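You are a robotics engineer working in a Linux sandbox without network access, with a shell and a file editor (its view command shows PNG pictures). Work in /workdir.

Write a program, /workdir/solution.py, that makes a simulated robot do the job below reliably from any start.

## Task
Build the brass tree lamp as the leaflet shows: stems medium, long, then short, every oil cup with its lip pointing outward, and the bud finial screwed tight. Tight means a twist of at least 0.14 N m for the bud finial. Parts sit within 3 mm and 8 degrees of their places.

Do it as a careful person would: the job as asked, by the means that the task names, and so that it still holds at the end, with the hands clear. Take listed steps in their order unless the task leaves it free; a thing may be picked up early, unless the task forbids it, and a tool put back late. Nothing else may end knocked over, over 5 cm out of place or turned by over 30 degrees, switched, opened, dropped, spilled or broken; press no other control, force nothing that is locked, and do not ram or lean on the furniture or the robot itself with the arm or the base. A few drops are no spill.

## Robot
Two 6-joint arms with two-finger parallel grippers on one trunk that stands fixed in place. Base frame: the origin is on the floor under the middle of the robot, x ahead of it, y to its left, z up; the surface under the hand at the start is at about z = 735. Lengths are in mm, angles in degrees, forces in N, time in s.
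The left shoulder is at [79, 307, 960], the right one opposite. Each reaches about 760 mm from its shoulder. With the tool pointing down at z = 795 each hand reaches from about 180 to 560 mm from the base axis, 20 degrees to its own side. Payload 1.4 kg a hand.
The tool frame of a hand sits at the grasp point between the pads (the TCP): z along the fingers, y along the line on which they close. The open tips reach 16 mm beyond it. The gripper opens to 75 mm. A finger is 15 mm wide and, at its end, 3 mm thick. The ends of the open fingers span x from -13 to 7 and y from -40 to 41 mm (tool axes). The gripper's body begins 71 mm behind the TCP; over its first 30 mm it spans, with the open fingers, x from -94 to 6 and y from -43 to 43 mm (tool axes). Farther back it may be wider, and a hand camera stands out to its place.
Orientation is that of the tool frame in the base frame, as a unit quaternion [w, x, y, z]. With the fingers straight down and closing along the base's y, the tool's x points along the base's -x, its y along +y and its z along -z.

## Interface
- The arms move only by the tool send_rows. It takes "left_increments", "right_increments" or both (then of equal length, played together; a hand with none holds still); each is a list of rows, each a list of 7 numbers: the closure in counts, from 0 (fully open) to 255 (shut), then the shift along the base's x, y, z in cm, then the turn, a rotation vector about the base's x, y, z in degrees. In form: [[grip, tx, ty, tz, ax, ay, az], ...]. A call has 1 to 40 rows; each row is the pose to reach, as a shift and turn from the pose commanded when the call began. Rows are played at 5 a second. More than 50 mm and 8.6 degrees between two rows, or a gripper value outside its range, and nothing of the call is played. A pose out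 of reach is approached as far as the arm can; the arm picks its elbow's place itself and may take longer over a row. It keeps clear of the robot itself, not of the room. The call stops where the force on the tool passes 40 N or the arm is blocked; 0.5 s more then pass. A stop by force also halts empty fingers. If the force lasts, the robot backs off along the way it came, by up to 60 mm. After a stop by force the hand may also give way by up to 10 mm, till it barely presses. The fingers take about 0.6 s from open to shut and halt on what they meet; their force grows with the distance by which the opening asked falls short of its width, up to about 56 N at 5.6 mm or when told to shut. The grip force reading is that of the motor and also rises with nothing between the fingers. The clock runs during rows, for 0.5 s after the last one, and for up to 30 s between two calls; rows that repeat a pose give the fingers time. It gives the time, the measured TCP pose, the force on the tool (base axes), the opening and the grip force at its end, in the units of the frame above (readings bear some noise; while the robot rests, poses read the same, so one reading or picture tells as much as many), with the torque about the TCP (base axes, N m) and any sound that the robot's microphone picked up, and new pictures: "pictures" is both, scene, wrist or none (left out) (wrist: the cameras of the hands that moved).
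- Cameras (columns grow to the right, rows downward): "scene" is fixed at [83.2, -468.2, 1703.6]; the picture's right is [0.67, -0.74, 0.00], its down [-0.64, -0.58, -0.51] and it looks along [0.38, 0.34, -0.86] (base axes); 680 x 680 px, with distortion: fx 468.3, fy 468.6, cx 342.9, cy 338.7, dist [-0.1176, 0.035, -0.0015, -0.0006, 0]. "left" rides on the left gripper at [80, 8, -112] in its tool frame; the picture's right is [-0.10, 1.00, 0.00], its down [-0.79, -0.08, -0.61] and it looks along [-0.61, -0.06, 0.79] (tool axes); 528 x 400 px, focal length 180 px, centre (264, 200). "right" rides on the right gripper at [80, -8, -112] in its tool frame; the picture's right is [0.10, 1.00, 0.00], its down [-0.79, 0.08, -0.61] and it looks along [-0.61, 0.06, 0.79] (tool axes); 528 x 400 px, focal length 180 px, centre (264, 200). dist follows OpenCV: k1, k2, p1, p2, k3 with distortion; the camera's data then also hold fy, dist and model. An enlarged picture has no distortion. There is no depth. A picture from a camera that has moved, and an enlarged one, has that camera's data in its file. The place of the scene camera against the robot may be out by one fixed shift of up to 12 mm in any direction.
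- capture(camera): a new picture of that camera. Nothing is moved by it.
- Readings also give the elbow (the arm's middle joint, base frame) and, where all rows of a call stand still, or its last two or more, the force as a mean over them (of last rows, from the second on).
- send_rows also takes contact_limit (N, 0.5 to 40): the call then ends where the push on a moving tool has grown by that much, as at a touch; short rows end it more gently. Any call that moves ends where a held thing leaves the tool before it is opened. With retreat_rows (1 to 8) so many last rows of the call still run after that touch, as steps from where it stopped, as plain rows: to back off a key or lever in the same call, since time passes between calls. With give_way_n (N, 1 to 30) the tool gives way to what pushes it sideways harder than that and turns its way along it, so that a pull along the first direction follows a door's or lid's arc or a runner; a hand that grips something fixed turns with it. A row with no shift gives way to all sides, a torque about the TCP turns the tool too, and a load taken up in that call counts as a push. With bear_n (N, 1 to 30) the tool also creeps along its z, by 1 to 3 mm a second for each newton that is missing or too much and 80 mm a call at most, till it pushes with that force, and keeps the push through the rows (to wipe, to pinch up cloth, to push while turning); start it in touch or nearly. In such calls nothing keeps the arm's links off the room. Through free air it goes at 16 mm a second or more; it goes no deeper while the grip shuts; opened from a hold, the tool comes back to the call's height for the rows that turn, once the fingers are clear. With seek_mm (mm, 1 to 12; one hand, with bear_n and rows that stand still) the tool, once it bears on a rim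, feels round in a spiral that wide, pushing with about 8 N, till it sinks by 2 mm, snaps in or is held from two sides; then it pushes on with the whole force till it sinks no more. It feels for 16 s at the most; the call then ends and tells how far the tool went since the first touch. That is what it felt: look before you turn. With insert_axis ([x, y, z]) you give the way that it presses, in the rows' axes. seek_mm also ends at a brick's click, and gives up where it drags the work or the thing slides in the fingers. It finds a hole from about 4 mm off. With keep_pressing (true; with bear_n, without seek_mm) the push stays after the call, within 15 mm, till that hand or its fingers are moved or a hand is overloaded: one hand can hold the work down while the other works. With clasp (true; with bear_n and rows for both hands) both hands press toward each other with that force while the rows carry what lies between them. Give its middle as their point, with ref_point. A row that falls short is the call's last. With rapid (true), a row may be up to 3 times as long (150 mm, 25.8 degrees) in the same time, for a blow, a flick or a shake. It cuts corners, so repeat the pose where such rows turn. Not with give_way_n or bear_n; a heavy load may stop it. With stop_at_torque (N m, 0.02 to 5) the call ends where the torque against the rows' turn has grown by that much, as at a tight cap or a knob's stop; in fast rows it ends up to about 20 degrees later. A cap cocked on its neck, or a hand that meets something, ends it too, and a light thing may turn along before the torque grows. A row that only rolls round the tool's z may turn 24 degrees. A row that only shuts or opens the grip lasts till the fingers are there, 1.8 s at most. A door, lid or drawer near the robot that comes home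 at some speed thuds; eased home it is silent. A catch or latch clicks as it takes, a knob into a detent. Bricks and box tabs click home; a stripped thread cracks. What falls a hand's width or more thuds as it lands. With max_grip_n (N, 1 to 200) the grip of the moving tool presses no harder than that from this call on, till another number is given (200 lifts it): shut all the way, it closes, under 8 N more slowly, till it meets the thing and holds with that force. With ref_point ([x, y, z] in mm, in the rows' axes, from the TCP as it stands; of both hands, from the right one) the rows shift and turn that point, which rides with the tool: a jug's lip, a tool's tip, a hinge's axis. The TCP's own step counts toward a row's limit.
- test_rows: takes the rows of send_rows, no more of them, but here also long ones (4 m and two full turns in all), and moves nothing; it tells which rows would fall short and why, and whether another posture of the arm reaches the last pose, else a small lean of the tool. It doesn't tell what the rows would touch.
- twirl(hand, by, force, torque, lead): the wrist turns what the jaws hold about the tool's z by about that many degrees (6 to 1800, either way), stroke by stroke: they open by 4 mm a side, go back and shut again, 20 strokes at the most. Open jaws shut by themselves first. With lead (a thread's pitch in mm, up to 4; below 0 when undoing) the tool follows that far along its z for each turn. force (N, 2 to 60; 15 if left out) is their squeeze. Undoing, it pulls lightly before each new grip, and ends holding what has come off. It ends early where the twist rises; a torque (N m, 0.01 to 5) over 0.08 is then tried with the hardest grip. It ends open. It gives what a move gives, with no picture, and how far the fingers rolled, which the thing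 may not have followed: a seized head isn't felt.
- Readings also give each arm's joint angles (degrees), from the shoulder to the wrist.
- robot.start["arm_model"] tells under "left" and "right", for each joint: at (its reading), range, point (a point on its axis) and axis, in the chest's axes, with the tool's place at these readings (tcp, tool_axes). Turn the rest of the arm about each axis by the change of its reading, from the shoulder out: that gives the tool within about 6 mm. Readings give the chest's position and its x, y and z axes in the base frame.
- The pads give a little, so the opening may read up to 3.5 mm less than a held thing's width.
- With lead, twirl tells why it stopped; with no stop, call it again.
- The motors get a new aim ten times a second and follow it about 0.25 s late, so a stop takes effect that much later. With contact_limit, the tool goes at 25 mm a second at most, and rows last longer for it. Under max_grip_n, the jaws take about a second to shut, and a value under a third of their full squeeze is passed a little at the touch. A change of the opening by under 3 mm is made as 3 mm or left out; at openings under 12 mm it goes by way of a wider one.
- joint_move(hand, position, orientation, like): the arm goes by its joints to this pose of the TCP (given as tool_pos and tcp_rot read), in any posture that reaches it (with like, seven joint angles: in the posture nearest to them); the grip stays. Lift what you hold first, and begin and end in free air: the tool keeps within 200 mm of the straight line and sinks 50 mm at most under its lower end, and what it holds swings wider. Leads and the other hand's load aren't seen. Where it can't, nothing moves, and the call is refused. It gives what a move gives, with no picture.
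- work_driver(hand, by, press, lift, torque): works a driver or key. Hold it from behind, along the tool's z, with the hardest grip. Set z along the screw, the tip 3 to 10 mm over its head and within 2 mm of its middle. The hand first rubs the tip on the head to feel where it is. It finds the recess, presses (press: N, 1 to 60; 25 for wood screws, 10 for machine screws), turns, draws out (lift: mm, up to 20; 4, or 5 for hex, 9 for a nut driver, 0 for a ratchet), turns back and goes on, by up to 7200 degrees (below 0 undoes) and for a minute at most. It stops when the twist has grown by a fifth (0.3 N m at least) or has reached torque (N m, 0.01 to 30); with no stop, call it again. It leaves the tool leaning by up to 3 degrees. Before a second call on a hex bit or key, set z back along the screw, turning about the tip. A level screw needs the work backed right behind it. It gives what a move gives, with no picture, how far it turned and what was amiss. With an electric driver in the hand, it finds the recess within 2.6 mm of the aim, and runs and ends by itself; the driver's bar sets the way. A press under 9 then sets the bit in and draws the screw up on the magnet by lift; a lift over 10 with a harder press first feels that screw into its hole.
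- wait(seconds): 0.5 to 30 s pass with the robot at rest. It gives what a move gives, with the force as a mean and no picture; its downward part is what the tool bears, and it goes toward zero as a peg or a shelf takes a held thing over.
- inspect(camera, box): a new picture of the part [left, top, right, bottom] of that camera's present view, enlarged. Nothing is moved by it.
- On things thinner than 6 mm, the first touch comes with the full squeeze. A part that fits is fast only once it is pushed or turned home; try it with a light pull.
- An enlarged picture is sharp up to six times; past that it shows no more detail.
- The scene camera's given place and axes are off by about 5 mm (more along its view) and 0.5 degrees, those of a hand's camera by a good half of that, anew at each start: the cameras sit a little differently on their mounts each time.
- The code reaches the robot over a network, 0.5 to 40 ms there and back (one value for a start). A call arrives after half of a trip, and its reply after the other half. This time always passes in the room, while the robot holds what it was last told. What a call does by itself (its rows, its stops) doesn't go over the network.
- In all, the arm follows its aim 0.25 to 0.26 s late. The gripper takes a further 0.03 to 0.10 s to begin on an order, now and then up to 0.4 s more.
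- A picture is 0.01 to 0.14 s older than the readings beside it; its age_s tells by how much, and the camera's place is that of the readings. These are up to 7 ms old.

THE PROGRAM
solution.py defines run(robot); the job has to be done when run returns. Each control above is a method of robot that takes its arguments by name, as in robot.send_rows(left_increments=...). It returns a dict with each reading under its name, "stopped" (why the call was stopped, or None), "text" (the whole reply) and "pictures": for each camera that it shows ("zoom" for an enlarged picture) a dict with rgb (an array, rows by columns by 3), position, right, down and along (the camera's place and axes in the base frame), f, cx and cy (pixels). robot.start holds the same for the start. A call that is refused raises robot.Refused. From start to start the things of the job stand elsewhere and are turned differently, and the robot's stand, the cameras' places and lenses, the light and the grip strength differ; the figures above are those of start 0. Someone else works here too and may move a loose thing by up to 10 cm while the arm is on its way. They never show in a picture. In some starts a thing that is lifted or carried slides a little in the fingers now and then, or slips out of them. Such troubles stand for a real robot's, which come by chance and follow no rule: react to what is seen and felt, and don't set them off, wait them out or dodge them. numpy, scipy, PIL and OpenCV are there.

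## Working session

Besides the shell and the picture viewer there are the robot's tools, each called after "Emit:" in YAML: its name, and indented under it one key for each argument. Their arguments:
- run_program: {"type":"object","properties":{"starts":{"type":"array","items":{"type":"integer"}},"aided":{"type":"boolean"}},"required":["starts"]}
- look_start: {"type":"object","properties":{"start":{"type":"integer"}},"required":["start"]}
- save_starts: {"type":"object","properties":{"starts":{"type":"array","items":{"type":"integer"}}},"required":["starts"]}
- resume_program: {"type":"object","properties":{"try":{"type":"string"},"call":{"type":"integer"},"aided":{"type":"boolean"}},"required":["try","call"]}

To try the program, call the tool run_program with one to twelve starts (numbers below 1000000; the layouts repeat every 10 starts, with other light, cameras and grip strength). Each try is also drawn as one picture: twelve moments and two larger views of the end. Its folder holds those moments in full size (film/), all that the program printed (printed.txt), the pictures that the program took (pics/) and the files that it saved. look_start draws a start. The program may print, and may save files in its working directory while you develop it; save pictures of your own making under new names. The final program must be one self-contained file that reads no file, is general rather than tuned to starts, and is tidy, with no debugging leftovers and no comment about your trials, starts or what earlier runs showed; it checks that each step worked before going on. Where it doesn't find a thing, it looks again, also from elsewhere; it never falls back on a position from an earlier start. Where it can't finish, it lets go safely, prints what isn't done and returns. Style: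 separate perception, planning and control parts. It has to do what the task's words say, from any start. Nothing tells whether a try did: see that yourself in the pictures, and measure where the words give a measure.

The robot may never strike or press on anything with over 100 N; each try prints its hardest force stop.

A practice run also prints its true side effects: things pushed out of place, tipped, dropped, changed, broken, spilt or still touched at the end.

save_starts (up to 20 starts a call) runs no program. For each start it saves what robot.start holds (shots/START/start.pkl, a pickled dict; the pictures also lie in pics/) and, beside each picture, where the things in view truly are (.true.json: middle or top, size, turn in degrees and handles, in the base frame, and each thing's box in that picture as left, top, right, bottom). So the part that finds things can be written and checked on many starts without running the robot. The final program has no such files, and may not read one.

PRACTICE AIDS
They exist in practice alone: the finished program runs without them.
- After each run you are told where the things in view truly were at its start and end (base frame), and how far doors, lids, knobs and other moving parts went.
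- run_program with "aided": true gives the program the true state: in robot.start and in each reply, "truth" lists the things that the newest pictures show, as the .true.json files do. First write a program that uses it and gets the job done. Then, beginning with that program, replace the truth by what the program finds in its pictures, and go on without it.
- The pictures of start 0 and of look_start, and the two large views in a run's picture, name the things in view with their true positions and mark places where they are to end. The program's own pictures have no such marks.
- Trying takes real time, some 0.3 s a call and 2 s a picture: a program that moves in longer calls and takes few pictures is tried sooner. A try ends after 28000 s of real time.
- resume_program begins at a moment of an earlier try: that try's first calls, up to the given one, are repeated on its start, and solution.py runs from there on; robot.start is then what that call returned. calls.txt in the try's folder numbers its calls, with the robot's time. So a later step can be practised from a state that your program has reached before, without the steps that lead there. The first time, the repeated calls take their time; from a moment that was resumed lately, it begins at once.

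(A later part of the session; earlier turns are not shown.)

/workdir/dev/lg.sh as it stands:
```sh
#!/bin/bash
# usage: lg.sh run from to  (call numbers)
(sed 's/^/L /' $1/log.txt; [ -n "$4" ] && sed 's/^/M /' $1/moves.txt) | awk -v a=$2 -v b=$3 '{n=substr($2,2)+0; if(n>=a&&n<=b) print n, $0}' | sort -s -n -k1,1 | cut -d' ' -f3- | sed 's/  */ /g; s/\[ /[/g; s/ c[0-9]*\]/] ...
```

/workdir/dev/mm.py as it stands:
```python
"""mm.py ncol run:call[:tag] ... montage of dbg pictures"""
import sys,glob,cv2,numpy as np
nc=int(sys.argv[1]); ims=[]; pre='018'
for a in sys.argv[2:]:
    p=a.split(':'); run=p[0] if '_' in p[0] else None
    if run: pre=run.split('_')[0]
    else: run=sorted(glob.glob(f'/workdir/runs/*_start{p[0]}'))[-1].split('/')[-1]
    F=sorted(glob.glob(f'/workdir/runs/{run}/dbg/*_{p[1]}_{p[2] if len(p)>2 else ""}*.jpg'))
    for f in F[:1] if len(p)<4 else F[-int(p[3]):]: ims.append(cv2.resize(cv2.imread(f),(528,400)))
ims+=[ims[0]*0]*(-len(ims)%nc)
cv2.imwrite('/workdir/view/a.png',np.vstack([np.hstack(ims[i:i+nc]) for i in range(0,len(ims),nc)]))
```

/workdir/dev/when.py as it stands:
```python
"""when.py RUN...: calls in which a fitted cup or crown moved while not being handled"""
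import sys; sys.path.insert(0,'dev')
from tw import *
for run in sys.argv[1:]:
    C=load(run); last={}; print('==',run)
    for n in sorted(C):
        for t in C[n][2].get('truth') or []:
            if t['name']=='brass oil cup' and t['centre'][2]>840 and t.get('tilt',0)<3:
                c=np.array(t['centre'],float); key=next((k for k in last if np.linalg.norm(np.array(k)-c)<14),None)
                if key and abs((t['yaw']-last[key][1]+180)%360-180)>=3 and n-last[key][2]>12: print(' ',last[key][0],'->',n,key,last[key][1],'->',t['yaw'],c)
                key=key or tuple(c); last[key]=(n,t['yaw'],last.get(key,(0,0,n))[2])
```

Emit:
run_program:
  starts: [53,59,62,64,66,67]
  aided: true

```text
start 53: the program ran to its end; ended at 1158 s after 784 calls; force stops 0; side effects: none; picture: runs/022_start53/film.png
truly, at the start (base frame, mm): medium lamp stem middle [622.0, -316.0, 757.0], turned 39.0 degrees; four-armed crown middle [520.0, 90.0, 759.0], turned -90.0 degrees; brass oil cup middle [370.0, 315.0, 760.0], turned -172.0 degrees; brass oil cup middle [455.0, 308.0, 760.0], turned 136.0 degrees; brass oil cup middle [561.0, 310.0, 760.0], turned 110.0 degrees; brass oil cup middle [389.0, 61.0, 760.0], turned 163.0 degrees; long lamp stem middle [592.0, -483.0, 777.0], turned 171.0 degrees; three-armed crown middle [461.0, -531.0, 759.0], turned -69.0 degrees; brass oil cup middle [349.0, 203.0, 747.0], turned -76.0 degrees; brass oil cup middle [469.0, 209.0, 760.0], turned 148.0 degrees; brass oil cup middle [563.0, 222.0, 760.0], turned -30.0 degrees; short lamp stem middle [573.0, -540.0, 761.0], turned -90.0 degrees; bud finial middle [573.0, -220.0, 773.0], turned -90.0 degrees; lamp foot middle [478.0, -310.0, 863.0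], turned -90.0 degrees; green school t-shirt middle [423.0, 511.0, 769.0], its own corners (two of the hem, then the upper outer ends) [[436.0, 478.0, 745.0], [440.0, 504.0, 740.0], [508.0, 569.0, 740.0], [321.0, 484.0, 740.0]], the middle of its top edge [405.0, 555.0, 741.0], 22% lying open; washing basket middle [420.0, 505.0, 780.0], turned 0.0 degrees
truly, at the end (base frame, mm): medium lamp stem middle [478.0, -311.0, 809.0], turned -30.0 degrees; four-armed crown middle [477.0, -311.0, 843.0], turned -179.0 degrees; brass oil cup middle [539.0, -310.0, 932.0], turned 0.0 degrees; brass oil cup middle [538.0, -249.0, 848.0], turned 45.0 degrees; brass oil cup middle [446.0, -364.0, 932.0], turned -121.0 degrees; brass oil cup middle [538.0, -370.0, 848.0], turned -46.0 degrees; long lamp stem middle [478.0, -311.0, 885.0], turned 180.0 degrees; three-armed crown middle [492.0, -311.0, 927.0], turned -90.0 degrees; brass oil cup middle [448.0, -256.0, 932.0], turned 120.0 degrees; brass oil cup middle [417.0, -373.0, 848.0], turned -134.0 degrees; brass oil cup middle [416.0, -250.0, 848.0], turned 136.0 degrees; short lamp stem middle [478.0, -311.0, 953.0], turned -57.0 degrees; bud finial middle [478.0, -311.0, 993.0], turned 57.0 degrees; green school t-shirt middle [423.0, 511.0, 769.0], its own corners (two of the hem, then the upper outer ends) [[436.0, 478.0, 745.0], [440.0, 504.0, 740.0], [508.0, 569.0, 740.0], [321.0, 484.0, 740.0]], the middle of its top edge [405.0, 555.0, 741.0], 22% lying open; washing basket middle [420.0, 505.0, 780.0], turned 0.0 degrees; lamp foot middle [478.0, -311.0, 863.0], turned -90.0 degrees
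The lamp is built and the finial is tight.

start 59: the program ran to its end; ended at 1362 s after 904 calls; force stops 0; side effects: none; picture: runs/022_start59/film.png
truly, at the start (base frame, mm): medium lamp stem middle [592.0, -255.0, 769.0], turned 125.0 degrees; four-armed crown middle [520.0, 140.0, 759.0], turned -90.0 degrees; brass oil cup middle [416.0, 360.0, 760.0], turned 60.0 degrees; brass oil cup middle [487.0, 366.0, 760.0], turned 100.0 degrees; brass oil cup middle [561.0, 360.0, 760.0], turned 110.0 degrees; brass oil cup middle [391.0, 161.0, 760.0], turned -54.0 degrees; long lamp stem middle [563.0, -398.0, 777.0], turned -7.0 degrees; three-armed crown middle [413.0, -466.0, 759.0], turned 105.0 degrees; brass oil cup middle [351.0, 256.0, 747.0], turned -110.0 degrees; brass oil cup middle [486.0, 275.0, 760.0], turned -110.0 degrees; brass oil cup middle [563.0, 272.0, 760.0], turned -30.0 degrees; short lamp stem middle [594.0, -514.0, 761.0], turned -29.0 degrees; bud finial middle [655.0, -313.0, 748.0], turned 156.0 degrees; lamp foot middle [478.0, -260.0, 863.0], turned -90.0 degrees; lamp work board middle [488.0, -330.0, 747.0], turned -90.0 degrees; lamp parts board middle [488.0, 230.0, 741.0], turned -90.0 degrees
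truly, at the end (base frame, mm): medium lamp stem middle [477.0, -260.0, 809.0], turned -169.0 degrees; four-armed crown middle [477.0, -260.0, 843.0], turned -179.0 degrees; brass oil cup middle [538.0, -259.0, 932.0], turned 1.0 degrees; brass oil cup middle [535.0, -199.0, 848.0], turned 46.0 degrees; brass oil cup middle [447.0, -314.0, 932.0], turned -120.0 degrees; brass oil cup middle [539.0, -319.0, 848.0], turned -45.0 degrees; long lamp stem middle [477.0, -260.0, 885.0], turned 8.0 degrees; three-armed crown middle [470.0, -272.0, 927.0], turned 151.0 degrees; brass oil cup middle [445.0, -206.0, 932.0], turned 121.0 degrees; brass oil cup middle [415.0, -201.0, 848.0], turned 136.0 degrees; brass oil cup middle [417.0, -322.0, 848.0], turned -134.0 degrees; short lamp stem middle [477.0, -260.0, 953.0], turned 66.0 degrees; bud finial middle [478.0, -260.0, 993.0], turned -8.0 degrees; green school t-shirt middle [423.0, 561.0, 769.0], its own corners (two of the hem, then the upper outer ends) [[436.0, 528.0, 745.0], [440.0, 554.0, 740.0], [508.0, 619.0, 740.0], [321.0, 534.0, 740.0]], the middle of its top edge [405.0, 605.0, 741.0], 22% lying open; washing basket middle [420.0, 555.0, 780.0], turned 0.0 degrees; lamp foot middle [478.0, -260.0, 863.0], turned -90.0 degrees
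Setback in fitting the four-armed crown: the bud finial is not under the hand
Setback in fitting the four-armed crown: the bud finial is not under the hand
Setback in fitting the four-armed crown: the bud finial is not under the hand
Setback in fitting the four-armed crown: the bud finial needs another grasp
Setback in fitting the four-armed crown: the bud finial is not under the hand
Setback in setting a cup on the three-armed crown: the oil cup needs another grasp
Setback in setting a cup on the three-armed crown: the oil cup needs another grasp
Setback in setting a cup on the three-armed crown: the oil cup needs another grasp
Setback in setting a cup on the three-armed crown: the oil cup is not where it was
The lamp is built and the finial is tight.

start 62: the program ran to its end; ended at 1228 s after 855 calls; force stops 0; side effects: none; picture: runs/022_start62/film.png
truly, at the start (base frame, mm): medium lamp stem middle [627.0, -308.0, 757.0], turned -52.0 degrees; four-armed crown middle [520.0, 90.0, 759.0], turned -90.0 degrees; brass oil cup middle [356.0, 339.0, 747.0], turned 55.0 degrees; brass oil cup middle [445.0, 304.0, 760.0], turned 176.0 degrees; brass oil cup middle [561.0, 310.0, 760.0], turned 110.0 degrees; brass oil cup middle [390.0, 46.0, 760.0], turned -81.0 degrees; long lamp stem middle [493.0, -492.0, 777.0], turned -43.0 degrees; three-armed crown middle [369.0, -536.0, 759.0], turned 159.0 degrees; brass oil cup middle [414.0, 219.0, 760.0], turned -80.0 degrees; brass oil cup middle [486.0, 225.0, 760.0], turned -110.0 degrees; brass oil cup middle [563.0, 222.0, 760.0], turned -30.0 degrees; short lamp stem middle [641.0, -552.0, 751.0], turned -99.0 degrees; bud finial middle [668.0, -220.0, 748.0], turned -67.0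 degrees; green school t-shirt middle [423.0, 511.0, 769.0], its own corners (two of the hem, then the upper outer ends) [[436.0, 478.0, 745.0], [440.0, 504.0, 740.0], [508.0, 569.0, 740.0], [321.0, 484.0, 740.0]], the middle of its top edge [405.0, 555.0, 741.0], 22% lying open; washing basket middle [420.0, 505.0, 780.0], turned 0.0 degrees; lamp foot middle [478.0, -310.0, 863.0], turned -90.0 degrees
truly, at the end (base frame, mm): medium lamp stem middle [477.0, -310.0, 809.0], turned -12.0 degrees; four-armed crown middle [477.0, -310.0, 843.0], turned 180.0 degrees; brass oil cup middle [443.0, -361.0, 932.0], turned -122.0 degrees; brass oil cup middle [537.0, -370.0, 848.0], turned -46.0 degrees; brass oil cup middle [449.0, -255.0, 932.0], turned 116.0 degrees; brass oil cup middle [538.0, -249.0, 848.0], turned 46.0 degrees; long lamp stem middle [477.0, -310.0, 885.0], turned -90.0 degrees; three-armed crown middle [469.0, -322.0, 927.0], turned 147.0 degrees; brass oil cup middle [416.0, -371.0, 848.0], turned -135.0 degrees; brass oil cup middle [538.0, -312.0, 932.0], turned -2.0 degrees; brass oil cup middle [416.0, -250.0, 848.0], turned 135.0 degrees; short lamp stem middle [477.0, -310.0, 953.0], turned -143.0 degrees; bud finial middle [477.0, -310.0, 993.0], turned -68.0 degrees; green school t-shirt middle [423.0, 511.0, 769.0], its own corners (two of the hem, then the upper outer ends) [[436.0, 478.0, 745.0], [440.0, 504.0, 740.0], [508.0, 569.0, 740.0], [321.0, 484.0, 740.0]], the middle of its top edge [405.0, 555.0, 741.0], 22% lying open; washing basket middle [420.0, 505.0, 780.0], turned 0.0 degrees; lamp foot middle [477.0, -310.0, 863.0], turned -91.0 degrees
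Setback in setting a cup on the three-armed crown: the oil cup is not where it was
Setback in setting a cup on the three-armed crown: the oil cup is not where it was
Setback in setting a cup on the three-armed crown: the oil cup is not where it was
Setback in setting a cup on the three-armed crown: the oil cup is not where it was
The lamp is built and the finial is tight.

start 64: the program ran to its end; ended at 1221 s after 870 calls; force stops 0; side effects: none; picture: runs/022_start64/film.png
truly, at the start (base frame, mm): medium lamp stem middle [637.0, -380.0, 757.0], turned -36.0 degrees; four-armed crown middle [452.0, 62.0, 759.0], turned 97.0 degrees; brass oil cup middle [352.0, 372.0, 747.0], turned -95.0 degrees; brass oil cup middle [487.0, 366.0, 760.0], turned 100.0 degrees; brass oil cup middle [561.0, 360.0, 760.0], turned 110.0 degrees; brass oil cup middle [380.0, 196.0, 760.0], turned 120.0 degrees; long lamp stem middle [560.0, -467.0, 777.0], turned 139.0 degrees; three-armed crown middle [407.0, -448.0, 759.0], turned -179.0 degrees; brass oil cup middle [343.0, 275.0, 747.0], turned 168.0 degrees; brass oil cup middle [486.0, 275.0, 760.0], turned -110.0 degrees; brass oil cup middle [563.0, 272.0, 760.0], turned -30.0 degrees; short lamp stem middle [547.0, -548.0, 751.0], turned 167.0 degrees; bud finial middle [625.0, -298.0, 748.0], turned 122.0 degrees; lamp foot middle [478.0, -260.0, 863.0], turned -90.0 degrees; green school t-shirt middle [423.0, 561.0, 769.0], its own corners (two of the hem, then the upper outer ends) [[436.0, 528.0, 745.0], [440.0, 554.0, 740.0], [508.0, 619.0, 740.0], [321.0, 534.0, 740.0]], the middle of its top edge [405.0, 605.0, 741.0], 22% lying open; washing basket middle [420.0, 555.0, 780.0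], turned 0.0 degrees
truly, at the end (base frame, mm): medium lamp stem middle [484.0, -259.0, 809.0], turned -20.0 degrees; four-armed crown middle [484.0, -260.0, 843.0], turned 88.0 degrees; brass oil cup middle [451.0, -312.0, 932.0], turned -121.0 degrees; brass oil cup middle [544.0, -260.0, 932.0], turned -1.0 degrees; brass oil cup middle [452.0, -205.0, 932.0], turned 119.0 degrees; brass oil cup middle [546.0, -201.0, 848.0], turned 44.0 degrees; long lamp stem middle [483.0, -260.0, 885.0], turned -172.0 degrees; three-armed crown middle [497.0, -260.0, 927.0], turned -91.0 degrees; brass oil cup middle [420.0, -318.0, 848.0], turned -137.0 degrees; brass oil cup middle [425.0, -197.0, 848.0], turned 132.0 degrees; brass oil cup middle [541.0, -322.0, 848.0], turned -47.0 degrees; short lamp stem middle [483.0, -260.0, 953.0], turned 153.0 degrees; bud finial middle [484.0, -260.0, 993.0], turned -20.0 degrees; green school t-shirt middle [423.0, 561.0, 769.0], its own corners (two of the hem, then the upper outer ends) [[436.0, 528.0, 745.0], [440.0, 554.0, 740.0], [508.0, 619.0, 740.0], [321.0, 534.0, 740.0]], the middle of its top edge [405.0, 605.0, 741.0], 22% lying open; washing basket middle [420.0, 555.0, 780.0], turned 0.0 degrees; lamp work board middle [488.0, -330.0, 747.0], turned -90.0 degrees
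Setback in setting a cup on the four-armed crown: the oil cup slipped out of the fingers
Setback in setting a cup on the three-armed crown: the oil cup slipped out of the fingers
The lamp is built and the finial is tight.

start 66: the program ran to its end; ended at 1302 s after 917 calls; force stops 0; side effects: none; picture: runs/022_start66/film.png
truly, at the start (base frame, mm): medium lamp stem middle [646.0, -322.0, 757.0], turned -5.0 degrees; four-armed crown middle [520.0, 140.0, 759.0], turned -90.0 degrees; brass oil cup middle [406.0, 339.0, 760.0], turned 150.0 degrees; brass oil cup middle [487.0, 366.0, 760.0], turned 100.0 degrees; brass oil cup middle [561.0, 360.0, 760.0], turned 110.0 degrees; brass oil cup middle [393.0, 112.0, 760.0], turned -15.0 degrees; long lamp stem middle [573.0, -425.0, 777.0], turned -90.0 degrees; three-armed crown middle [448.0, -499.0, 759.0], turned -128.0 degrees; brass oil cup middle [400.0, 224.0, 760.0], turned 45.0 degrees; brass oil cup middle [486.0, 275.0, 760.0], turned -110.0 degrees; brass oil cup middle [563.0, 272.0, 760.0], turned -30.0 degrees; short lamp stem middle [573.0, -490.0, 761.0], turned -90.0 degrees; bud finial middle [669.0, -210.0, 748.0], turned -31.0 degrees; green school t-shirt middle [423.0, 561.0, 769.0], its own corners (two of the hem, then the upper outer ends) [[436.0, 528.0, 745.0], [440.0, 554.0, 740.0], [508.0, 619.0, 740.0], [321.0, 534.0, 740.0]], the middle of its top edge [405.0, 605.0, 741.0], 22% lying open; washing basket middle [420.0, 555.0, 780.0], turned 0.0 degrees; lamp foot middle [478.0, -260.0, 863.0], turned -90.0 degrees
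truly, at the end (base frame, mm): medium lamp stem middle [477.0, -260.0, 809.0], turned -31.0 degrees; four-armed crown middle [477.0, -260.0, 843.0], turned 179.0 degrees; brass oil cup middle [538.0, -201.0, 848.0], turned 45.0 degrees; brass oil cup middle [539.0, -261.0, 932.0], turned -1.0 degrees; brass oil cup middle [444.0, -314.0, 932.0], turned -121.0 degrees; brass oil cup middle [535.0, -322.0, 848.0], turned -48.0 degrees; long lamp stem middle [476.0, -260.0, 885.0], turned -64.0 degrees; three-armed crown middle [490.0, -260.0, 927.0], turned -91.0 degrees; brass oil cup middle [414.0, -320.0, 848.0], turned -136.0 degrees; brass oil cup middle [446.0, -205.0, 932.0], turned 119.0 degrees; brass oil cup middle [418.0, -198.0, 848.0], turned 133.0 degrees; short lamp stem middle [477.0, -260.0, 953.0], turned -35.0 degrees; bud finial middle [477.0, -260.0, 993.0], turned 128.0 degrees; green school t-shirt middle [423.0, 561.0, 769.0], its own corners (two of the hem, then the upper outer ends) [[436.0, 528.0, 745.0], [440.0, 554.0, 740.0], [508.0, 619.0, 740.0], [321.0, 534.0, 740.0]], the middle of its top edge [405.0, 605.0, 741.0], 22% lying open; washing basket middle [420.0, 555.0, 780.0], turned 0.0 degrees; lamp foot middle [477.0, -260.0, 863.0], turned -91.0 degrees
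Setback in fitting the four-armed crown: the bud finial needs another grasp
Setback in fitting the four-armed crown: the bud finial slipped out of the fingers
Setback in setting a cup on the four-armed crown: the oil cup is not under the hand
Setback in setting a cup on the four-armed crown: the oil cup needs another grasp
Setback in setting a cup on the three-armed crown: the oil cup slipped out of the fingers
Setback in fitting the short stem: the short stem slipped out of the fingers
The lamp is built and the finial is tight.

start 67: the program ran to its end; ended at 1171 s after 851 calls; force stops 0; side effects: none; picture: runs/022_start67/film.png
truly, at the start (base frame, mm): medium lamp stem middle [642.0, -250.0, 753.0], turned -125.0 degrees; four-armed crown middle [520.0, 140.0, 759.0], turned -90.0 degrees; brass oil cup middle [416.0, 360.0, 760.0], turned 60.0 degrees; brass oil cup middle [487.0, 366.0, 760.0], turned 100.0 degrees; brass oil cup middle [561.0, 360.0, 760.0], turned 110.0 degrees; brass oil cup middle [398.0, 84.0, 760.0], turned -155.0 degrees; long lamp stem middle [573.0, -425.0, 777.0], turned -90.0 degrees; three-armed crown middle [442.0, -451.0, 759.0], turned -23.0 degrees; brass oil cup middle [349.0, 273.0, 747.0], turned -128.0 degrees; brass oil cup middle [486.0, 275.0, 760.0], turned -110.0 degrees; brass oil cup middle [563.0, 259.0, 760.0], turned -180.0 degrees; short lamp stem middle [342.0, -344.0, 751.0], turned 97.0 degrees; bud finial middle [616.0, -358.0, 752.0], turned 2.0 degrees; lamp foot middle [478.0, -260.0, 863.0], turned -90.0 degrees; green school t-shirt middle [423.0, 561.0, 769.0], its own corners (two of the hem, then the upper outer ends) [[436.0, 528.0, 745.0], [440.0, 554.0,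 740.0], [508.0, 619.0, 740.0], [321.0, 534.0, 740.0]], the middle of its top edge [405.0, 605.0, 741.0], 22% lying open; washing basket middle [420.0, 555.0, 780.0], turned 0.0 degrees
truly, at the end (base frame, mm): medium lamp stem middle [479.0, -260.0, 809.0], turned -156.0 degrees; four-armed crown middle [479.0, -260.0, 843.0], turned 178.0 degrees; brass oil cup middle [541.0, -260.0, 932.0], turned 0.0 degrees; brass oil cup middle [421.0, -199.0, 848.0], turned 134.0 degrees; brass oil cup middle [447.0, -314.0, 932.0], turned -120.0 degrees; brass oil cup middle [538.0, -321.0, 848.0], turned -48.0 degrees; long lamp stem middle [478.0, -260.0, 885.0], turned -58.0 degrees; three-armed crown middle [472.0, -248.0, 927.0], turned 29.0 degrees; brass oil cup middle [449.0, -207.0, 932.0], turned 119.0 degrees; brass oil cup middle [416.0, -319.0, 848.0], turned -137.0 degrees; brass oil cup middle [542.0, -200.0, 848.0], turned 43.0 degrees; short lamp stem middle [478.0, -260.0, 953.0], turned -21.0 degrees; bud finial middle [479.0, -260.0, 993.0], turned -12.0 degrees; green school t-shirt middle [423.0, 561.0, 769.0], its own corners (two of the hem, then the upper outer ends) [[436.0, 528.0, 745.0], [440.0, 554.0, 740.0], [508.0, 619.0, 740.0], [321.0, 534.0, 740.0]], the middle of its top edge [405.0, 605.0, 741.0], 22% lying open; washing basket middle [420.0, 555.0, 780.0], turned 0.0 degrees; lamp work board middle [488.0, -330.0, 747.0], turned -90.0 degrees
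Setback in fitting the medium stem: the medium stem needs another grasp
Setback in fitting the bud finial: the bud finial is not where it was
The lamp is built and the finial is tight.
```

```bash
cd /workdir; python3 dev/tw2.py 022_start53 022_start59 022_start62 022_start64 022_start66 022_start67 2>&1 | cut -c1-220 | tail -40; python3 dev/when.py 022_start64 | cut -c1-200 | tail
```

```text
== 022_start64
  269 -> 302 (np.float64(398.0), np.float64(82.0), np.float64(842.0)) -11.0 -> -161.0 [389.  76. 841.]
  323 -> 388 (np.float64(398.0), np.float64(82.0), np.float64(842.0)) -162.0 -> -140.0 [392.  78. 841.]
  216 -> 583 (np.float64(310.0), np.float64(12.0), np.float64(842.0)) 89.0 -> -110.0 [308.   6. 845.]
  583 -> 658 (np.float64(310.0), np.float64(12.0), np.float64(842.0)) -110.0 -> -141.0 [305.   6. 846.]
```

```bash
cd /workdir; grep -n "SETBACK" runs/022_start59/log.txt runs/022_start62/log.txt runs/022_start66/log.txt runs/022_start67/log.txt | cut -c1-140; dev/lg.sh runs/022_start59 118 235 | grep -v "fit learn\|STRAY" | cut -c1-170
```

```text
runs/022_start59/log.txt:65:[98 156s c61] SETBACK the bud finial is not under the hand 
runs/022_start59/log.txt:81:[116 185s c64] SETBACK the bud finial is not under the hand 
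runs/022_start59/log.txt:97:[134 218s c67] SETBACK the bud finial is not under the hand 
runs/022_start59/log.txt:112:[150 250s c71] SETBACK the bud finial needs another grasp 
runs/022_start59/log.txt:142:[179 306s c132] SETBACK the bud finial is not under the hand 
runs/022_start59/log.txt:397:[647 898s c189] SETBACK the oil cup needs another grasp 
runs/022_start59/log.txt:402:[651 909s c190] SETBACK the oil cup needs another grasp 
runs/022_start59/log.txt:407:[655 920s c192] SETBACK the oil cup needs another grasp 
runs/022_start59/log.txt:422:[680 949s c197] SETBACK the oil cup is not where it was 
runs/022_start62/log.txt:284:[517 674s c115] SETBACK the oil cup is not where it was 
runs/022_start62/log.txt:295:[532 699s c128] SETBACK the oil cup is not where it was 
runs/022_start62/log.txt:306:[547 719s c137] SETBACK the oil cup is not where it was 
runs/022_start62/log.txt:317:[562 741s c146] SETBACK the oil cup is not where it was 
runs/022_start66/log.txt:84:[140 206s c65] SETBACK the bud finial needs another grasp 
runs/022_start66/log.txt:98:[151 223s c67] SETBACK the bud finial slipped out of the fingers 
runs/022_start66/log.txt:130:[202 292s c74] SETBACK the oil cup is not under the hand 
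runs/022_start66/log.txt:141:[220 325s c84] SETBACK the oil cup needs another grasp 
runs/022_start66/log.txt:364:[641 849s c129] SETBACK the oil cup slipped out of the fingers 
runs/022_start66/log.txt:399:[700 934s c142] SETBACK the short stem slipped out of the fingers 
runs/022_start67/log.txt:44:[64 106s c55] SETBACK the medium stem needs another grasp 
runs/022_start67/log.txt:384:[706 880s c116] SETBACK the bud finial is not where it was 
[123 196s] found bud finial [652.1 -292.72 748.96] tilt 89 yaw 157 match 0.82
[129 211s] found bud finial [651.05 -293.29 748.87] tilt 91 yaw 1 match 0.80
[129 211s] behind bud finial 6.974379480529066 inf
[129 211s] MOVE bud finial(651,-293 t91) r c37 a=-54 wp=38 az=-11 -> (347,-35 t91)
[132 216s] look bud finial 0.65 [-0.55 -2.77 -0.58 6.45 -1.88 -3.73]
[134 218s] look bud finial 0.50 [0.43 2.8 2.55 -1.13 0.53 1.59]
[134 218s] SETBACK the bud finial is not under the hand 
[134 218s] ==== CKPT fitting the four-armed crown
[135 220s] behind long stem 0.8718938754510459 1.471176487477973
[135 220s] behind three-armed crown 2.7216816527198073 2.7216816527198073
[135 220s] behind short stem 1.1332452820289098 1.1332452820289098
[141 229s] found bud finial [651.76 -292.83 748.94] tilt 90 yaw -137 match 0.82
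[147 244s] found bud finial [651.3 -293.04 749.35] tilt 90 yaw 56 match 0.74
[147 244s] behind bud finial 7.213687747001846 inf
[147 244s] MOVE bud finial(651,-293 t90) r c42 a=-51 wp=40 az=-11 -> (347,-35 t90)
[150 250s] look bud finial 0.67 [-0.87 -4.52 -1.22 7.62 -3.25 -4.59]
[150 250s] SETBACK the bud finial needs another grasp 
[150 250s] ==== CKPT fitting the four-armed crown
[174 270s] found oil cup [441.84 271.56 759.44] tilt 0 yaw -106 match 0.91
[174 270s] found oil cup [351.4 150.5 758.73] tilt 0 yaw -49 match 0.91
[174 270s] found oil cup [309.29 241.82 749.5] tilt 58 yaw -106 match 0.73
[174 270s] found oil cup [361.83 340.24 759.51] tilt 0 yaw 65 match 0.92
[174 270s] found oil cup [435.91 351.06 759.57] tilt 0 yaw 106 match 0.95
[174 270s] found four-armed crown [484.26 135.33 757.61] tilt 1 yaw 50 match 0.55
[174 270s] found oil cup [511.82 272.5 759.85] tilt 0 yaw -26 match 0.93
[174 270s] found oil cup [510.9 351.67 759.75] tilt 0 yaw 118 match 0.90
[174 270s] found three-armed crown [437.61 -462.47 758.27] tilt 0 yaw 80 match 0.93
[174 270s] found long stem [567.86 -387.19 776.22] tilt 0 yaw 1 match 0.92
[174 270s] found bud finial [653.38 -294.8 747.94] tilt 89 yaw 173 match 0.86
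[174 270s] found short stem [608.18 -500.57 760.65] tilt 0 yaw 1 match 0.94
[174 270s] behind long stem 0.8981514969512678 1.3490627213040942
[174 270s] behind three-armed crown 2.7461532267025976 2.7461532267025976
[174 270s] behind short stem 1.1655188655524034 1.1655188655524034
[174 270s] behind bud finial 6.73729707720585 inf
[174 270s] MOVE bud finial(653,-295 t89) r c46 a=-51 wp=39 az=-11 -> (347,-35 t89)
[177 304s] look bud finial 0.70 [-0.13 -0.7 0.18 -1.56 -0.61 1.02]
[179 306s] look bud finial 0.52 [-0.46 -2.46 0.64 5.45 0.77 -1.76]
[179 306s] SETBACK the bud finial is not under the hand 
[179 306s] ==== CKPT fitting the four-armed crown
[180 308s] behind long stem 0.8981362130591879 1.3490634929782828
[180 308s] behind three-armed crown 2.7461794576749075 2.7461794576749075
[180 308s] behind short stem 1.1654706916945607 1.1654706916945607
[186 316s] found bud finial [651.8 -294.12 748.81] tilt 89 yaw 102 match 0.84
[192 330s] found bud finial [651. -293.17 748.95] tilt 91 yaw 72 match 0.76
[192 330s] behind bud finial 9.492593562795067 inf
[192 330s] MOVE bud finial(651,-293 t91) r c57 a=-54 wp=39 az=-11 -> (347,-35 t91)
[195 336s] look bud finial 0.71 [0.05 0.26 0.38 1.27 -1.91 -0.34]
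[197 337s] look bud finial 0.59 [-0.15 -0.74 1.39 4.92 -0.6 -1.77]
[200 343s] gripped bud finial width 26.5 of 27.0 [-0.26 0.24 -0.29 0.73 -1.47 0.84]
[202 345s] in hand bud finial 0.58 [0.41 -0.28 0.56 -0.54 0.29 -1.33] width 26.5
[208 356s] in hand bud finial 0.68 [-0.77 5.15 -0.98 0.24 0.16 -0.09] width 26.5
[211 360s] down F [-0.9 -2.7 2.2] M [0.07 0.04 -0.01] lag [0.33 -0.14 0.01 0. 0.7 -0.9]
[215 363s] look bud finial 0.71 [-1.31 -1.4 -0.88 -2.3 2.02 -3.06]
[215 363s] MOVE four-armed crown(484,135 t1) r c15 a=57 wp=57 az=90 -> goal
[218 369s] look four-armed crown 0.96 [-0.67 -0. -0.2 -4.51 11.07 0.91]
[220 371s] look four-armed crown 0.96 [0.15 0.04 0.32 -2.68 1.56 0.26]
[223 376s] gripped four-armed crown width 26.1 of 27.0 [0.03 -0.12 -0.01 -0.35 -0.04 -0.46]
[225 378s] in hand four-armed crown 0.83 [0.53 -0.21 0.23 -0.62 -0.18 -0.27] width 26.1
[227 383s] in hand four-armed crown 0.83 [-0.41 -0.1 -0.08 -0.11 0.31 -0.03] width 26.1
[231 389s] sight 0.93 0.97 [0.33 0.19 0.09 0.34 -0.11 -0.3]
[231 389s] line up [-0.61 -0.28 0.47 0.38 1.06 -6.05] base [-0.46 0.07 -0.11 0.64 -1.45 0.36]
[234 391s] sight 0.92 0.97 [-0.05 -0.08 0.01 -0.07 -0.09 -0.06]
[234 391s] line up [-0.32 0.14 0.32 0.44 1.8 0.43] base [-0.49 0.04 0.1 0.22 -1.07 0.47]
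```

```bash
cd /workdir; python3 dev/mm.py 3 022_start59:96 022_start59:98 022_start59:132 022_start59:134 022_start59:179 022_start59:197 022_start59:202 022_start59:208 022_start59:215; dev/lg.sh runs/022_start59 640 700 | grep -v "fit learn\|STRAY" | cut -c1-150; dev/lg.sh runs/022_start62 505 585 | grep -v "fit learn\|STRAY" | cut -c1-150
```

```text
[644 893s] CHECK oil cup 0.81 0.92 [-0.02 -0.27 -0.8 0.09 -0.11 -0.15] base [0.09 -0.03 -0.12 -0.45 1.07 -2.06]
[644 893s] ==== CKPT setting a cup on the three-armed crown
[644 893s] MOVE oil cup(309,242 t58) l c25 a=-45 wp=13 az=15 -> (364,122 t0)
[647 898s] look oil cup 0.85 [0.56 -8.3 -0.11 -0.63 -0.47 0.22]
[647 898s] SETBACK the oil cup needs another grasp 
[647 898s] ==== CKPT setting a cup on the three-armed crown
[647 898s] MOVE oil cup(308,241 t66) r c38 a=48 wp=25 az=-177 -> (472,2 t0)
[651 909s] look oil cup 0.76 [-0.55 9.73 -0.21 -3.75 9.35 0.73]
[651 909s] SETBACK the oil cup needs another grasp 
[651 909s] ==== CKPT setting a cup on the three-armed crown
[651 909s] MOVE oil cup(305,251 t56) l c33 a=-45 wp=12 az=15 -> (364,122 t0)
[655 920s] look oil cup 0.81 [0.34 -9.77 0.37 4.06 -10.38 -2.15]
[655 920s] SETBACK the oil cup needs another grasp 
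[655 920s] ==== CKPT setting a cup on the three-armed crown
[655 920s] MOVE oil cup(308,240 t66) l c42 a=-82 wp=16 az=10 -> (294,110 t66)
[658 923s] look oil cup 0.81 [-0.53 11.22 0.37 -2.66 0.94 -1.25]
[660 925s] look oil cup 0.78 [0.4 0.07 -0.1 0.18 0.53 2.05]
[663 930s] gripped oil cup width 42.2 of 41.0 [-0.01 0.58 -0.1 -0.11 -0.09 0.51]
[665 932s] in hand oil cup 0.83 [1.83 -0.26 0. -1.44 -0.04 0.78] width 42.2
[670 939s] in hand oil cup 0.61 [0.39 -0.59 -0.04 -0.27 -0.1 0.35] width 42.2
[673 942s] down F [0.3 0.8 -0.5] M [0. 0.03 -0.01] lag [0. 0. 0. -0.4 -0.5 0.]
[677 946s] look oil cup 0.21 [-25.41 93.81 35.02 3.06 -13.68 -0.3]
[677 946s] MOVE oil cup(292,122 t66) l c20 a=-39 wp=28 az=-80 -> (364,122 t0)
[680 949s] look oil cup 0.42 [-23.64 29.1 5.99 5.08 -21.95 6.06]
[680 949s] SETBACK the oil cup is not where it was 
[680 949s] ==== CKPT setting a cup on the three-armed crown
[505 662s] sight 0.69 0.95 [-0.01 -0.03 0.1 -0.04 0.02 0.]
[505 662s] line up [-0.15 0.16 0.09 -0.18 0.61 0.67] base [-0.33 0.63 -0.92 -1.17 -1.75 -0.79]
[507 665s] inserted 12.1 of 11.6
[507 665s] entered F [0.9 -1. 1.2] M [-0.02 0.02 -0.06] lag [-0.06 -0.07 0.01 -0.43 -0.5 0.06]
[508 665s] crown back 0.0
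[509 666s] seated F [0.7 0.4 1.3] M [0.04 0.02 0.04] lag [-0.05 0.15 -0.03 0. 0. 0.]
[514 669s] CHECK oil cup 0.75 0.93 [-0.02 0.35 -0.86 0.37 0.15 -0.15] base [0.22 -0.4 0.68 -1.54 -0.85 -1.25]
[514 669s] ==== CKPT setting a cup on the three-armed crown
[514 669s] MOVE oil cup(377,328 t56) l c30 a=-51 wp=14 az=-74 -> (412,42 t0)
[517 674s] look oil cup 0.48 [-0.7 -13.38 7.38 1.38 5.42 0.62]
[517 674s] SETBACK the oil cup is not where it was 
[517 674s] ==== CKPT setting a cup on the three-armed crown
[523 681s] found oil cup [374.68 327.66 750.06] tilt 57 yaw 53 match 0.72
[529 688s] found oil cup [375.49 327.56 748.73] tilt 56 yaw 54 match 0.69
[529 688s] MOVE oil cup(375,328 t56) l c34 a=-51 wp=8 az=-68 -> (412,42 t0)
[532 699s] look oil cup 0.49 [-1.89 -12.04 6.28 2.22 3.78 1.64]
[532 699s] SETBACK the oil cup is not where it was 
[532 699s] ==== CKPT setting a cup on the three-armed crown
[538 705s] found oil cup [375.65 327.47 749.83] tilt 59 yaw 52 match 0.70
[544 712s] found oil cup [375.6 327.82 748.72] tilt 56 yaw 53 match 0.69
[544 712s] MOVE oil cup(376,328 t56) l c39 a=-51 wp=8 az=-68 -> (412,42 t0)
[547 719s] look oil cup 0.50 [-2.08 -10.92 8. 2.56 3.3 1.89]
[547 719s] SETBACK the oil cup is not where it was 
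[547 719s] ==== CKPT setting a cup on the three-armed crown
[553 725s] found oil cup [374.46 327.23 750.24] tilt 57 yaw 53 match 0.74
[559 732s] found oil cup [375.7 327.67 748.87] tilt 56 yaw 54 match 0.70
[559 732s] MOVE oil cup(376,328 t56) l c44 a=-51 wp=8 az=-68 -> (412,42 t0)
[562 741s] look oil cup 0.54 [-5.14 -8.68 5.84 2.36 1.64 0.08]
[562 741s] SETBACK the oil cup is not where it was 
[562 741s] ==== CKPT setting a cup on the three-armed crown
```

View /workdir/view/a.png

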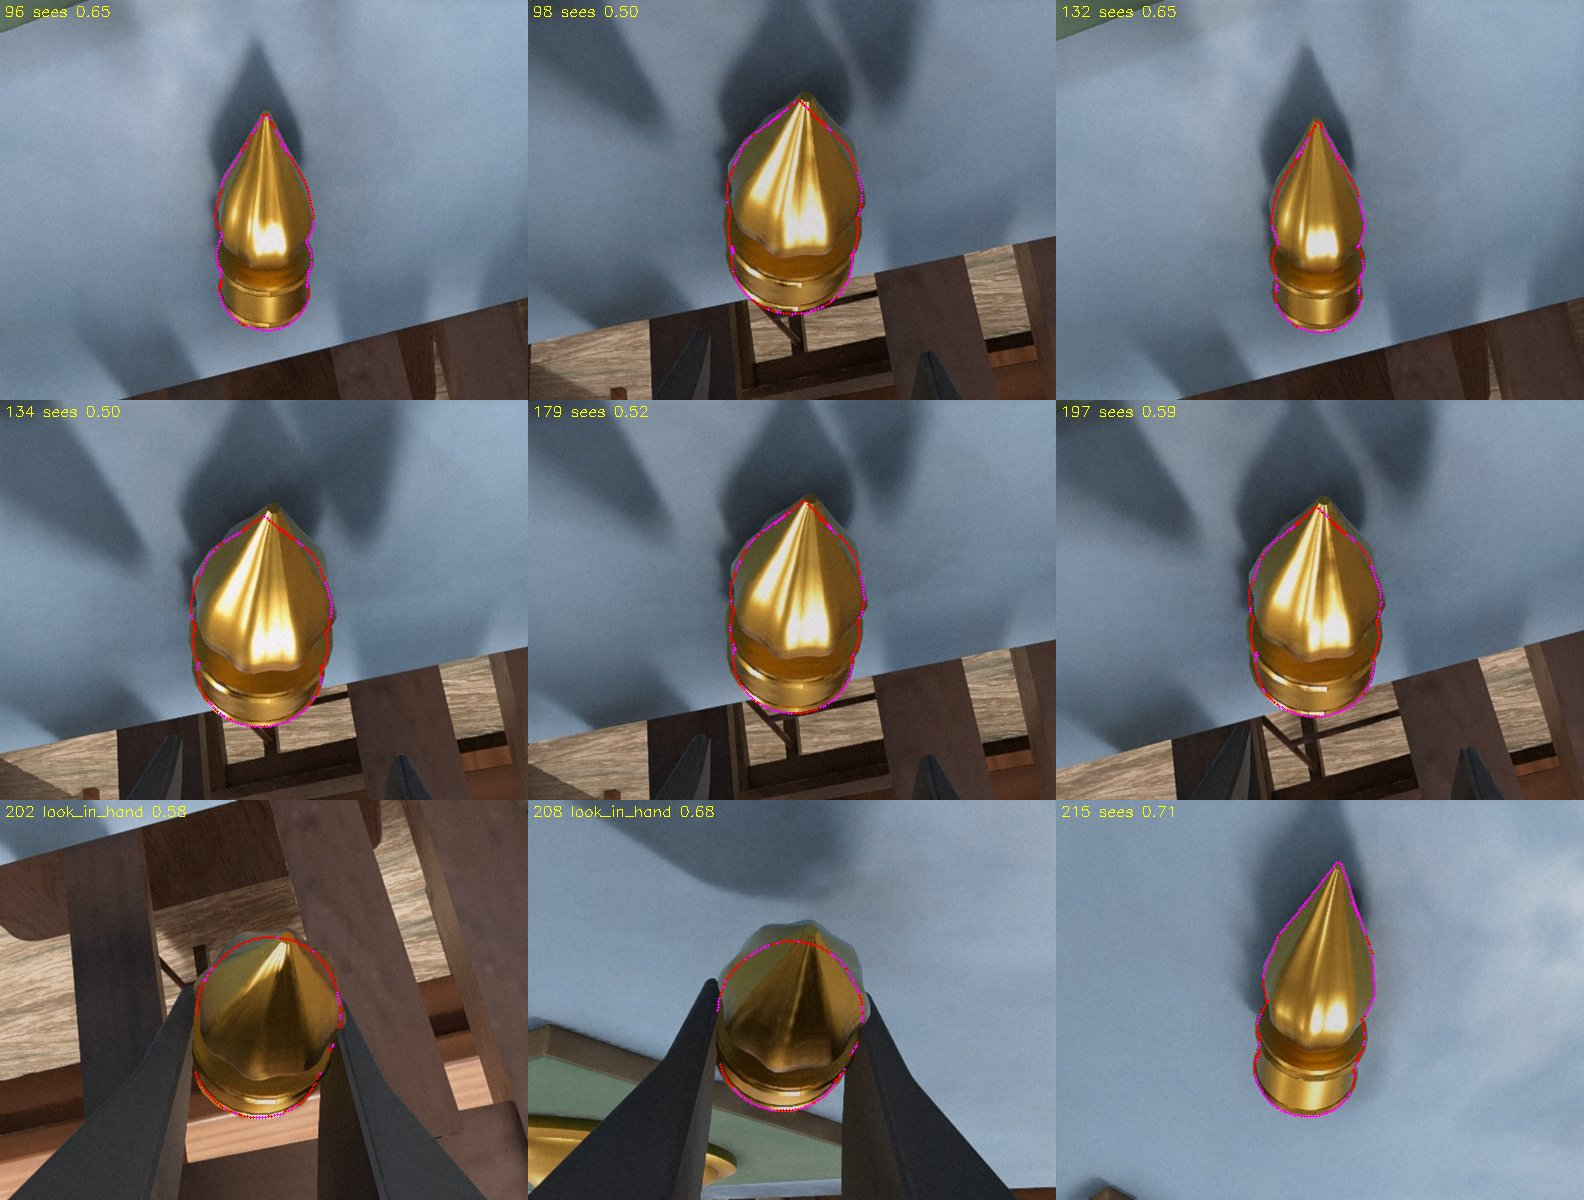

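```bash
cd /workdir; python3 dev/mm.py 3 022_start62:517:sees 022_start62:532:sees 022_start62:562:sees 022_start59:647:sees 022_start59:651:sees 022_start59:655:sees 022_start59:670 022_start59:677 022_start59:680:sees; sed -n 140,330p dev/src/c_vision.py
```

```text
    def mask(self, bodies):
        mask = np.zeros(self.rgb.shape[:2], np.uint8)
        for body in bodies:
            for _, pixels, _ in self.hulls(body):
                cv2.fillConvexPoly(mask, np.round(pixels * 16).astype(np.int32), 1, shift=4)
        return mask

    def outline(self, body, clutter=None, step=3.0):
        """Points, pixels and outward normals along the visible outline, where it is clear of the clutter mask."""
        rows = [np.zeros((0, 7))]
        mask = np.zeros(self.rgb.shape[:2], np.uint8) if clutter is None else clutter.copy()
        for points, pixels, depth in self.hulls(body):
            cv2.fillConvexPoly(mask, np.round(pixels * 16).astype(np.int32), 1, shift=4)
            sides = np.roll(pixels, -1, 0) - pixels
            lengths = norm(sides) + 1e-9
            ends = np.cumsum(lengths)
            along = np.arange(step / 2, ends[-1], step)
            i = np.searchsorted(ends, along)
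            j = (i + 1) % len(pixels)
            share = 1 - (ends[i] - along) / lengths[i]
            blend = (share * depth[i] / (share * depth[i] + (1 - share) * depth[j]))[:, None]
            rows.append(np.hstack([points[i] * (1 - blend) + points[j] * blend,
                                   pixels[i] + share[:, None] * sides[i],
                                   sides[i][:, ::-1] * [1, -1] / lengths[i, None]]))
        rows = np.vstack(rows)
        rows = rows[((rows[:, 3:5] > 3) & (rows[:, 3:5] < self.size - 4)).all(1)]
        u, v = np.round(rows[:, 3:5] + 2 * rows[:, 5:]).astype(int).T
        rows = rows[mask[v, u] == 0]
        rows = rows[self.shows(rows[:, :3])]
        return rows[:, :3], rows[:, 3:5], rows[:, 5:]

    def edge_offsets(self, colour, pixels, normals, reach):
        """How far along each normal the colour ends, and how clear that edge is (0 to 1)."""
        steps = np.arange(-int(reach) - 2, int(reach) + 3)
        profile = self.sample(self.map(colour), pixels[:, None] + steps[:, None] * normals[:, None])
        drop = profile[:, :-4] - profile[:, 4:]
        best = np.argmax(drop * (1 - 0.6 * (steps[2:-2] / (reach + 1)) ** 2), 1)
        clarity = np.clip((drop[np.arange(len(best)), best] - 0.12) / 0.3, 0, 1)
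        offsets = steps[2:-2][best].astype(float)
        half = 1.5 if self.focal < 250 else 2.0
        for _ in range(2):
            steps = offsets[:, None] + np.linspace(half, -half, 7)
            light = (self.sample(self.rgb, pixels[:, None] + steps[..., None] * normals[:, None]) / 16.0) ** 2
            contrast = np.maximum.accumulate(norm(light - light[:, :1]), 1)
            offsets += (((contrast.sum(1) / (contrast[:, -1] + 1) - 0.5) / 6 - 0.5) * 2 * half).clip(-0.7, 0.7)
        return offsets, clarity


def looks_into(picture, cup):
    return angle_between(picture.eye.pose[:3, 3] - cup.middle, cup.pose[:3, 2]) < 75


def edge_sources(picture, body, clutter):
    """The things whose outlines show for a body, each with the mask of where they do not.

    An upright cup shows its lit rim as well, and from near by its dark mouth and its wick, whatever is behind it.
    Low down, it does not show its wall where that mirrors the ground.
    """
    if body.kind is not CUP or tilt_of(body.pose) > 25 or not looks_into(picture, body):
        return [(body, clutter)]
    rim, mouth, floor, wick = (Body(pieces, body.pose, colour=colour) for pieces, colour
                               in ((CUP_TOP, "rim"), (CUP_MOUTH, "mouth"), (CUP_FLOOR, None), (WICK, "white")))
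    inside = cv2.erode(picture.mask([body]), np.ones((3, 3), np.uint8))
    mirroring = inside & (1 - picture.mask([rim])) & (picture.map("brass") < 0.4) & (body.pose[2, 3] < BOARD_Z + 8)
    wall = body, clutter | cv2.dilate(mirroring, np.ones((9, 9), np.uint8))
    if picture.pixels_per_mm(body.middle) < 2:
        return [wall, (rim, clutter | (1 - inside))]
    return [wall, (rim, 1 - inside), (mouth, picture.mask([floor, wick])), (wick, 1 - inside)]


def edge_equations(picture, body, clutter, reach):
    """Measured edge offsets of a body, with their rates of change under twists of body and camera, and with its girth."""
    points, pixels, normals = picture.outline(body, clutter)
    if len(points) == 0:
        return None
    offsets, clarity = picture.edge_offsets(body.colour, pixels, normals, reach)
    depths = picture.local(points)[:, 2:]
    rate = np.c_[picture.focal * normals, -((pixels - picture.centre) * normals).sum(1)] / depths @ picture.eye.pose[:3, :3].T
    rates = [np.c_[np.radians(np.cross(points - item.pose[:3, 3], rate)), rate] for item in (body, picture.eye)]
    return offsets, clarity, rates[0], -rates[1], picture.focal / depths[:, 0]


def fit(pictures, bodies, reaches, clutter=()):
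    """Moves the bodies and cameras, within their spreads, till the outlines lie on the edges.

    reaches: how far to look for edges in each round, in pixels. Each body's match becomes
    the share of its visible outline that then lies on an edge. Brass mirrors what is round it,
    so in each picture it may look a little thinner or stouter than it is.
    """
    items = list(dict.fromkeys([*bodies, *(picture.eye for picture in pictures)]))
    slots = {item: slice(6 * i, 6 * i + 6) for i, item in enumerate(items)}
    priors = [item.pose for item in items]
    pairs = list(itertools.product(pictures, enumerate(bodies)))
    girth_doubts = [GIRTH_DOUBT * (body.colour == "brass") for _, (_, body) in pairs]
    stiffness = np.maximum(np.concatenate([item.spread for item in items] + [girth_doubts]), 1e-3) ** -2.0
    still = {picture: picture.mask(clutter) for picture in pictures}
    for body in bodies:
        body.match = 0.0
    for reach in reaches:
        blocks = []
        for girth, (picture, (index, body)) in enumerate(pairs, 6 * len(items)):
            others = [other for other in bodies if other is not body and other.colour == "brass"]
            for source, hidden in edge_sources(picture, body, still[picture] | picture.mask(others)):
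                found = edge_equations(picture, source, hidden, reach)
                if found is not None:
                    rates = np.zeros((len(found[0]), len(stiffness)))
                    rates[:, slots[body]], rates[:, slots[picture.eye]] = found[2:4]
                    rates[:, girth] = found[4] * (source is body)
                    blocks.append((*found[:2], rates, np.full(len(rates), index)))
        if not blocks:
            return
        offsets, clarity, rates, owners = (np.concatenate(column) for column in zip(*blocks))
        drift = np.concatenate([twist_between(prior, item.pose) for prior, item in zip(priors, items)] + [np.zeros(len(pairs))])
        scale, change = max(0.7, reach / 4), np.zeros(len(stiffness))
        for _ in range(5):
            weights = clarity / (scale ** 2 + (offsets - rates @ change) ** 2) / 4
            information = rates.T @ (rates * weights[:, None]) + np.diag(stiffness)
            change = np.linalg.solve(information, rates.T @ (weights * offsets) - stiffness * drift)
        for item in items:
            item.pose = nudge(item.pose, change[slots[item]])
    on_edge = (clarity > 0.3) * np.clip(2.2 - np.abs(offsets - rates @ change), 0, 1)
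    covariance = np.linalg.inv(information)
    for item in items:
        item.covariance = covariance[slots[item], slots[item]]
    for index, body in enumerate(bodies):
        body.match = on_edge[owners == index].sum() / (np.count_nonzero(owners == index) + 5)


def edge_scores(picture, body, ways, clutter=()):
    """How well the body's outline lies on the picture's edges after each of the shifts."""
    outlines = [(source.colour, *picture.outline(source, hidden))
                for source, hidden in edge_sources(picture, body, picture.mask(clutter))]
    points = np.vstack([outline[1] for outline in outlines])
    if len(points) < 10:
        return np.ones(len(ways))
    shifts = picture.project(points.mean(0) + ways)[0] - picture.project(points.mean(0))[0]
    step, every, scores = max(1.0, np.abs(shifts).max() / 25), len(points) // 150 + 1, 0
    for colour, _, pixels, normals in (outline for outline in outlines if len(outline[1])):
        image = cv2.GaussianBlur(picture.map(colour), (0, 0), step * 0.6)
        inner, outer = (picture.sample(image, shifts[:, None] + (pixels + side * step * normals)[::every])
                        for side in (-1, 1))
        scores = scores + (inner - outer).clip(-0.6, 0.6).sum(1)
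    return scores


def ways_across(picture, radius, count=41):
    """Shifts across the view, up to radius mm, and how much each is favoured."""
    steps = np.linspace(-radius, radius, count)
    ways = box(steps, steps, [0]) @ picture.eye.pose[:3, :3].T
    return ways, 1 - 0.25 * (norm(ways) / radius) ** 2


def image_shift(picture, body, radius, clutter=()):
    """The shift across the view, up to radius mm, that best lays the body's outline on the picture's edges."""
    ways, favour = ways_across(picture, radius)
    return ways[np.argmax(edge_scores(picture, body, ways, clutter) * favour)]


def align_side_view(picture, base, part, first_eye, clutter):
    """Shifts the camera of a second picture, and the part along the first one's line of sight, till both bodies fit."""
    ways, favour = ways_across(picture, 14)
    depths, ray = np.linspace(-1, 1, 17) * (4 if part.kind is CUP else 8), part.middle - first_eye.pose[:3, 3]
    slides = np.outer(depths, ray / norm(ray))
    scores = edge_scores(picture, part, (slides[:, None] + ways).reshape(-1, 3), [base, *clutter]).reshape(len(depths), -1)
    scores = (scores * (1 - (depths[:, None] / 20) ** 2) + edge_scores(picture, base, ways, [part, *clutter])) * favour
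    slide, way = np.unravel_index(np.argmax(scores), scores.shape)
    picture.eye.pose, part.pose = shift(-ways[way]) @ picture.eye.pose, shift(slides[slide]) @ part.pose


def best_turn(pictures, body, clutter=(), most=180.0):
    """The turn about its own axis that best lays the lip or the arms of a part on brass, and a wick on white."""
    angles = wrap(np.arange(0, 360 / body.kind.folds, 3.0), 360 / body.kind.folds)
    angles = angles[np.abs(angles) <= most]
    poses = body.pose @ turn("z", angles)
    score = -np.abs(angles) / 2000

    def evidence(picture, colour, points, hiding):
        pixels = picture.project(apply(poses, points))[0]
        seen = picture.shows(apply(poses, points).reshape(-1, 3)).reshape(len(angles), -1)
        seen &= picture.sample(picture.mask(hiding), pixels) == 0
        return ((picture.sample(picture.map(colour), pixels) - 0.3) * seen).mean(1)

    for picture in pictures:
        extras = body.kind.extra_clusters.reshape(-1, 3)[::3]
        score += evidence(picture, "brass", extras, [Body(body.kind.core, body.pose), *clutter])
        if body.kind is CUP and looks_into(picture, body):
            middle, left, right = (evidence(picture, "white", WICK_LINE + [0, y, 0], []) for y in (0, 3.8, -3.8))
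            score += middle - np.maximum(left, right)
    return turn("z", angles[np.argmax(score)])
```

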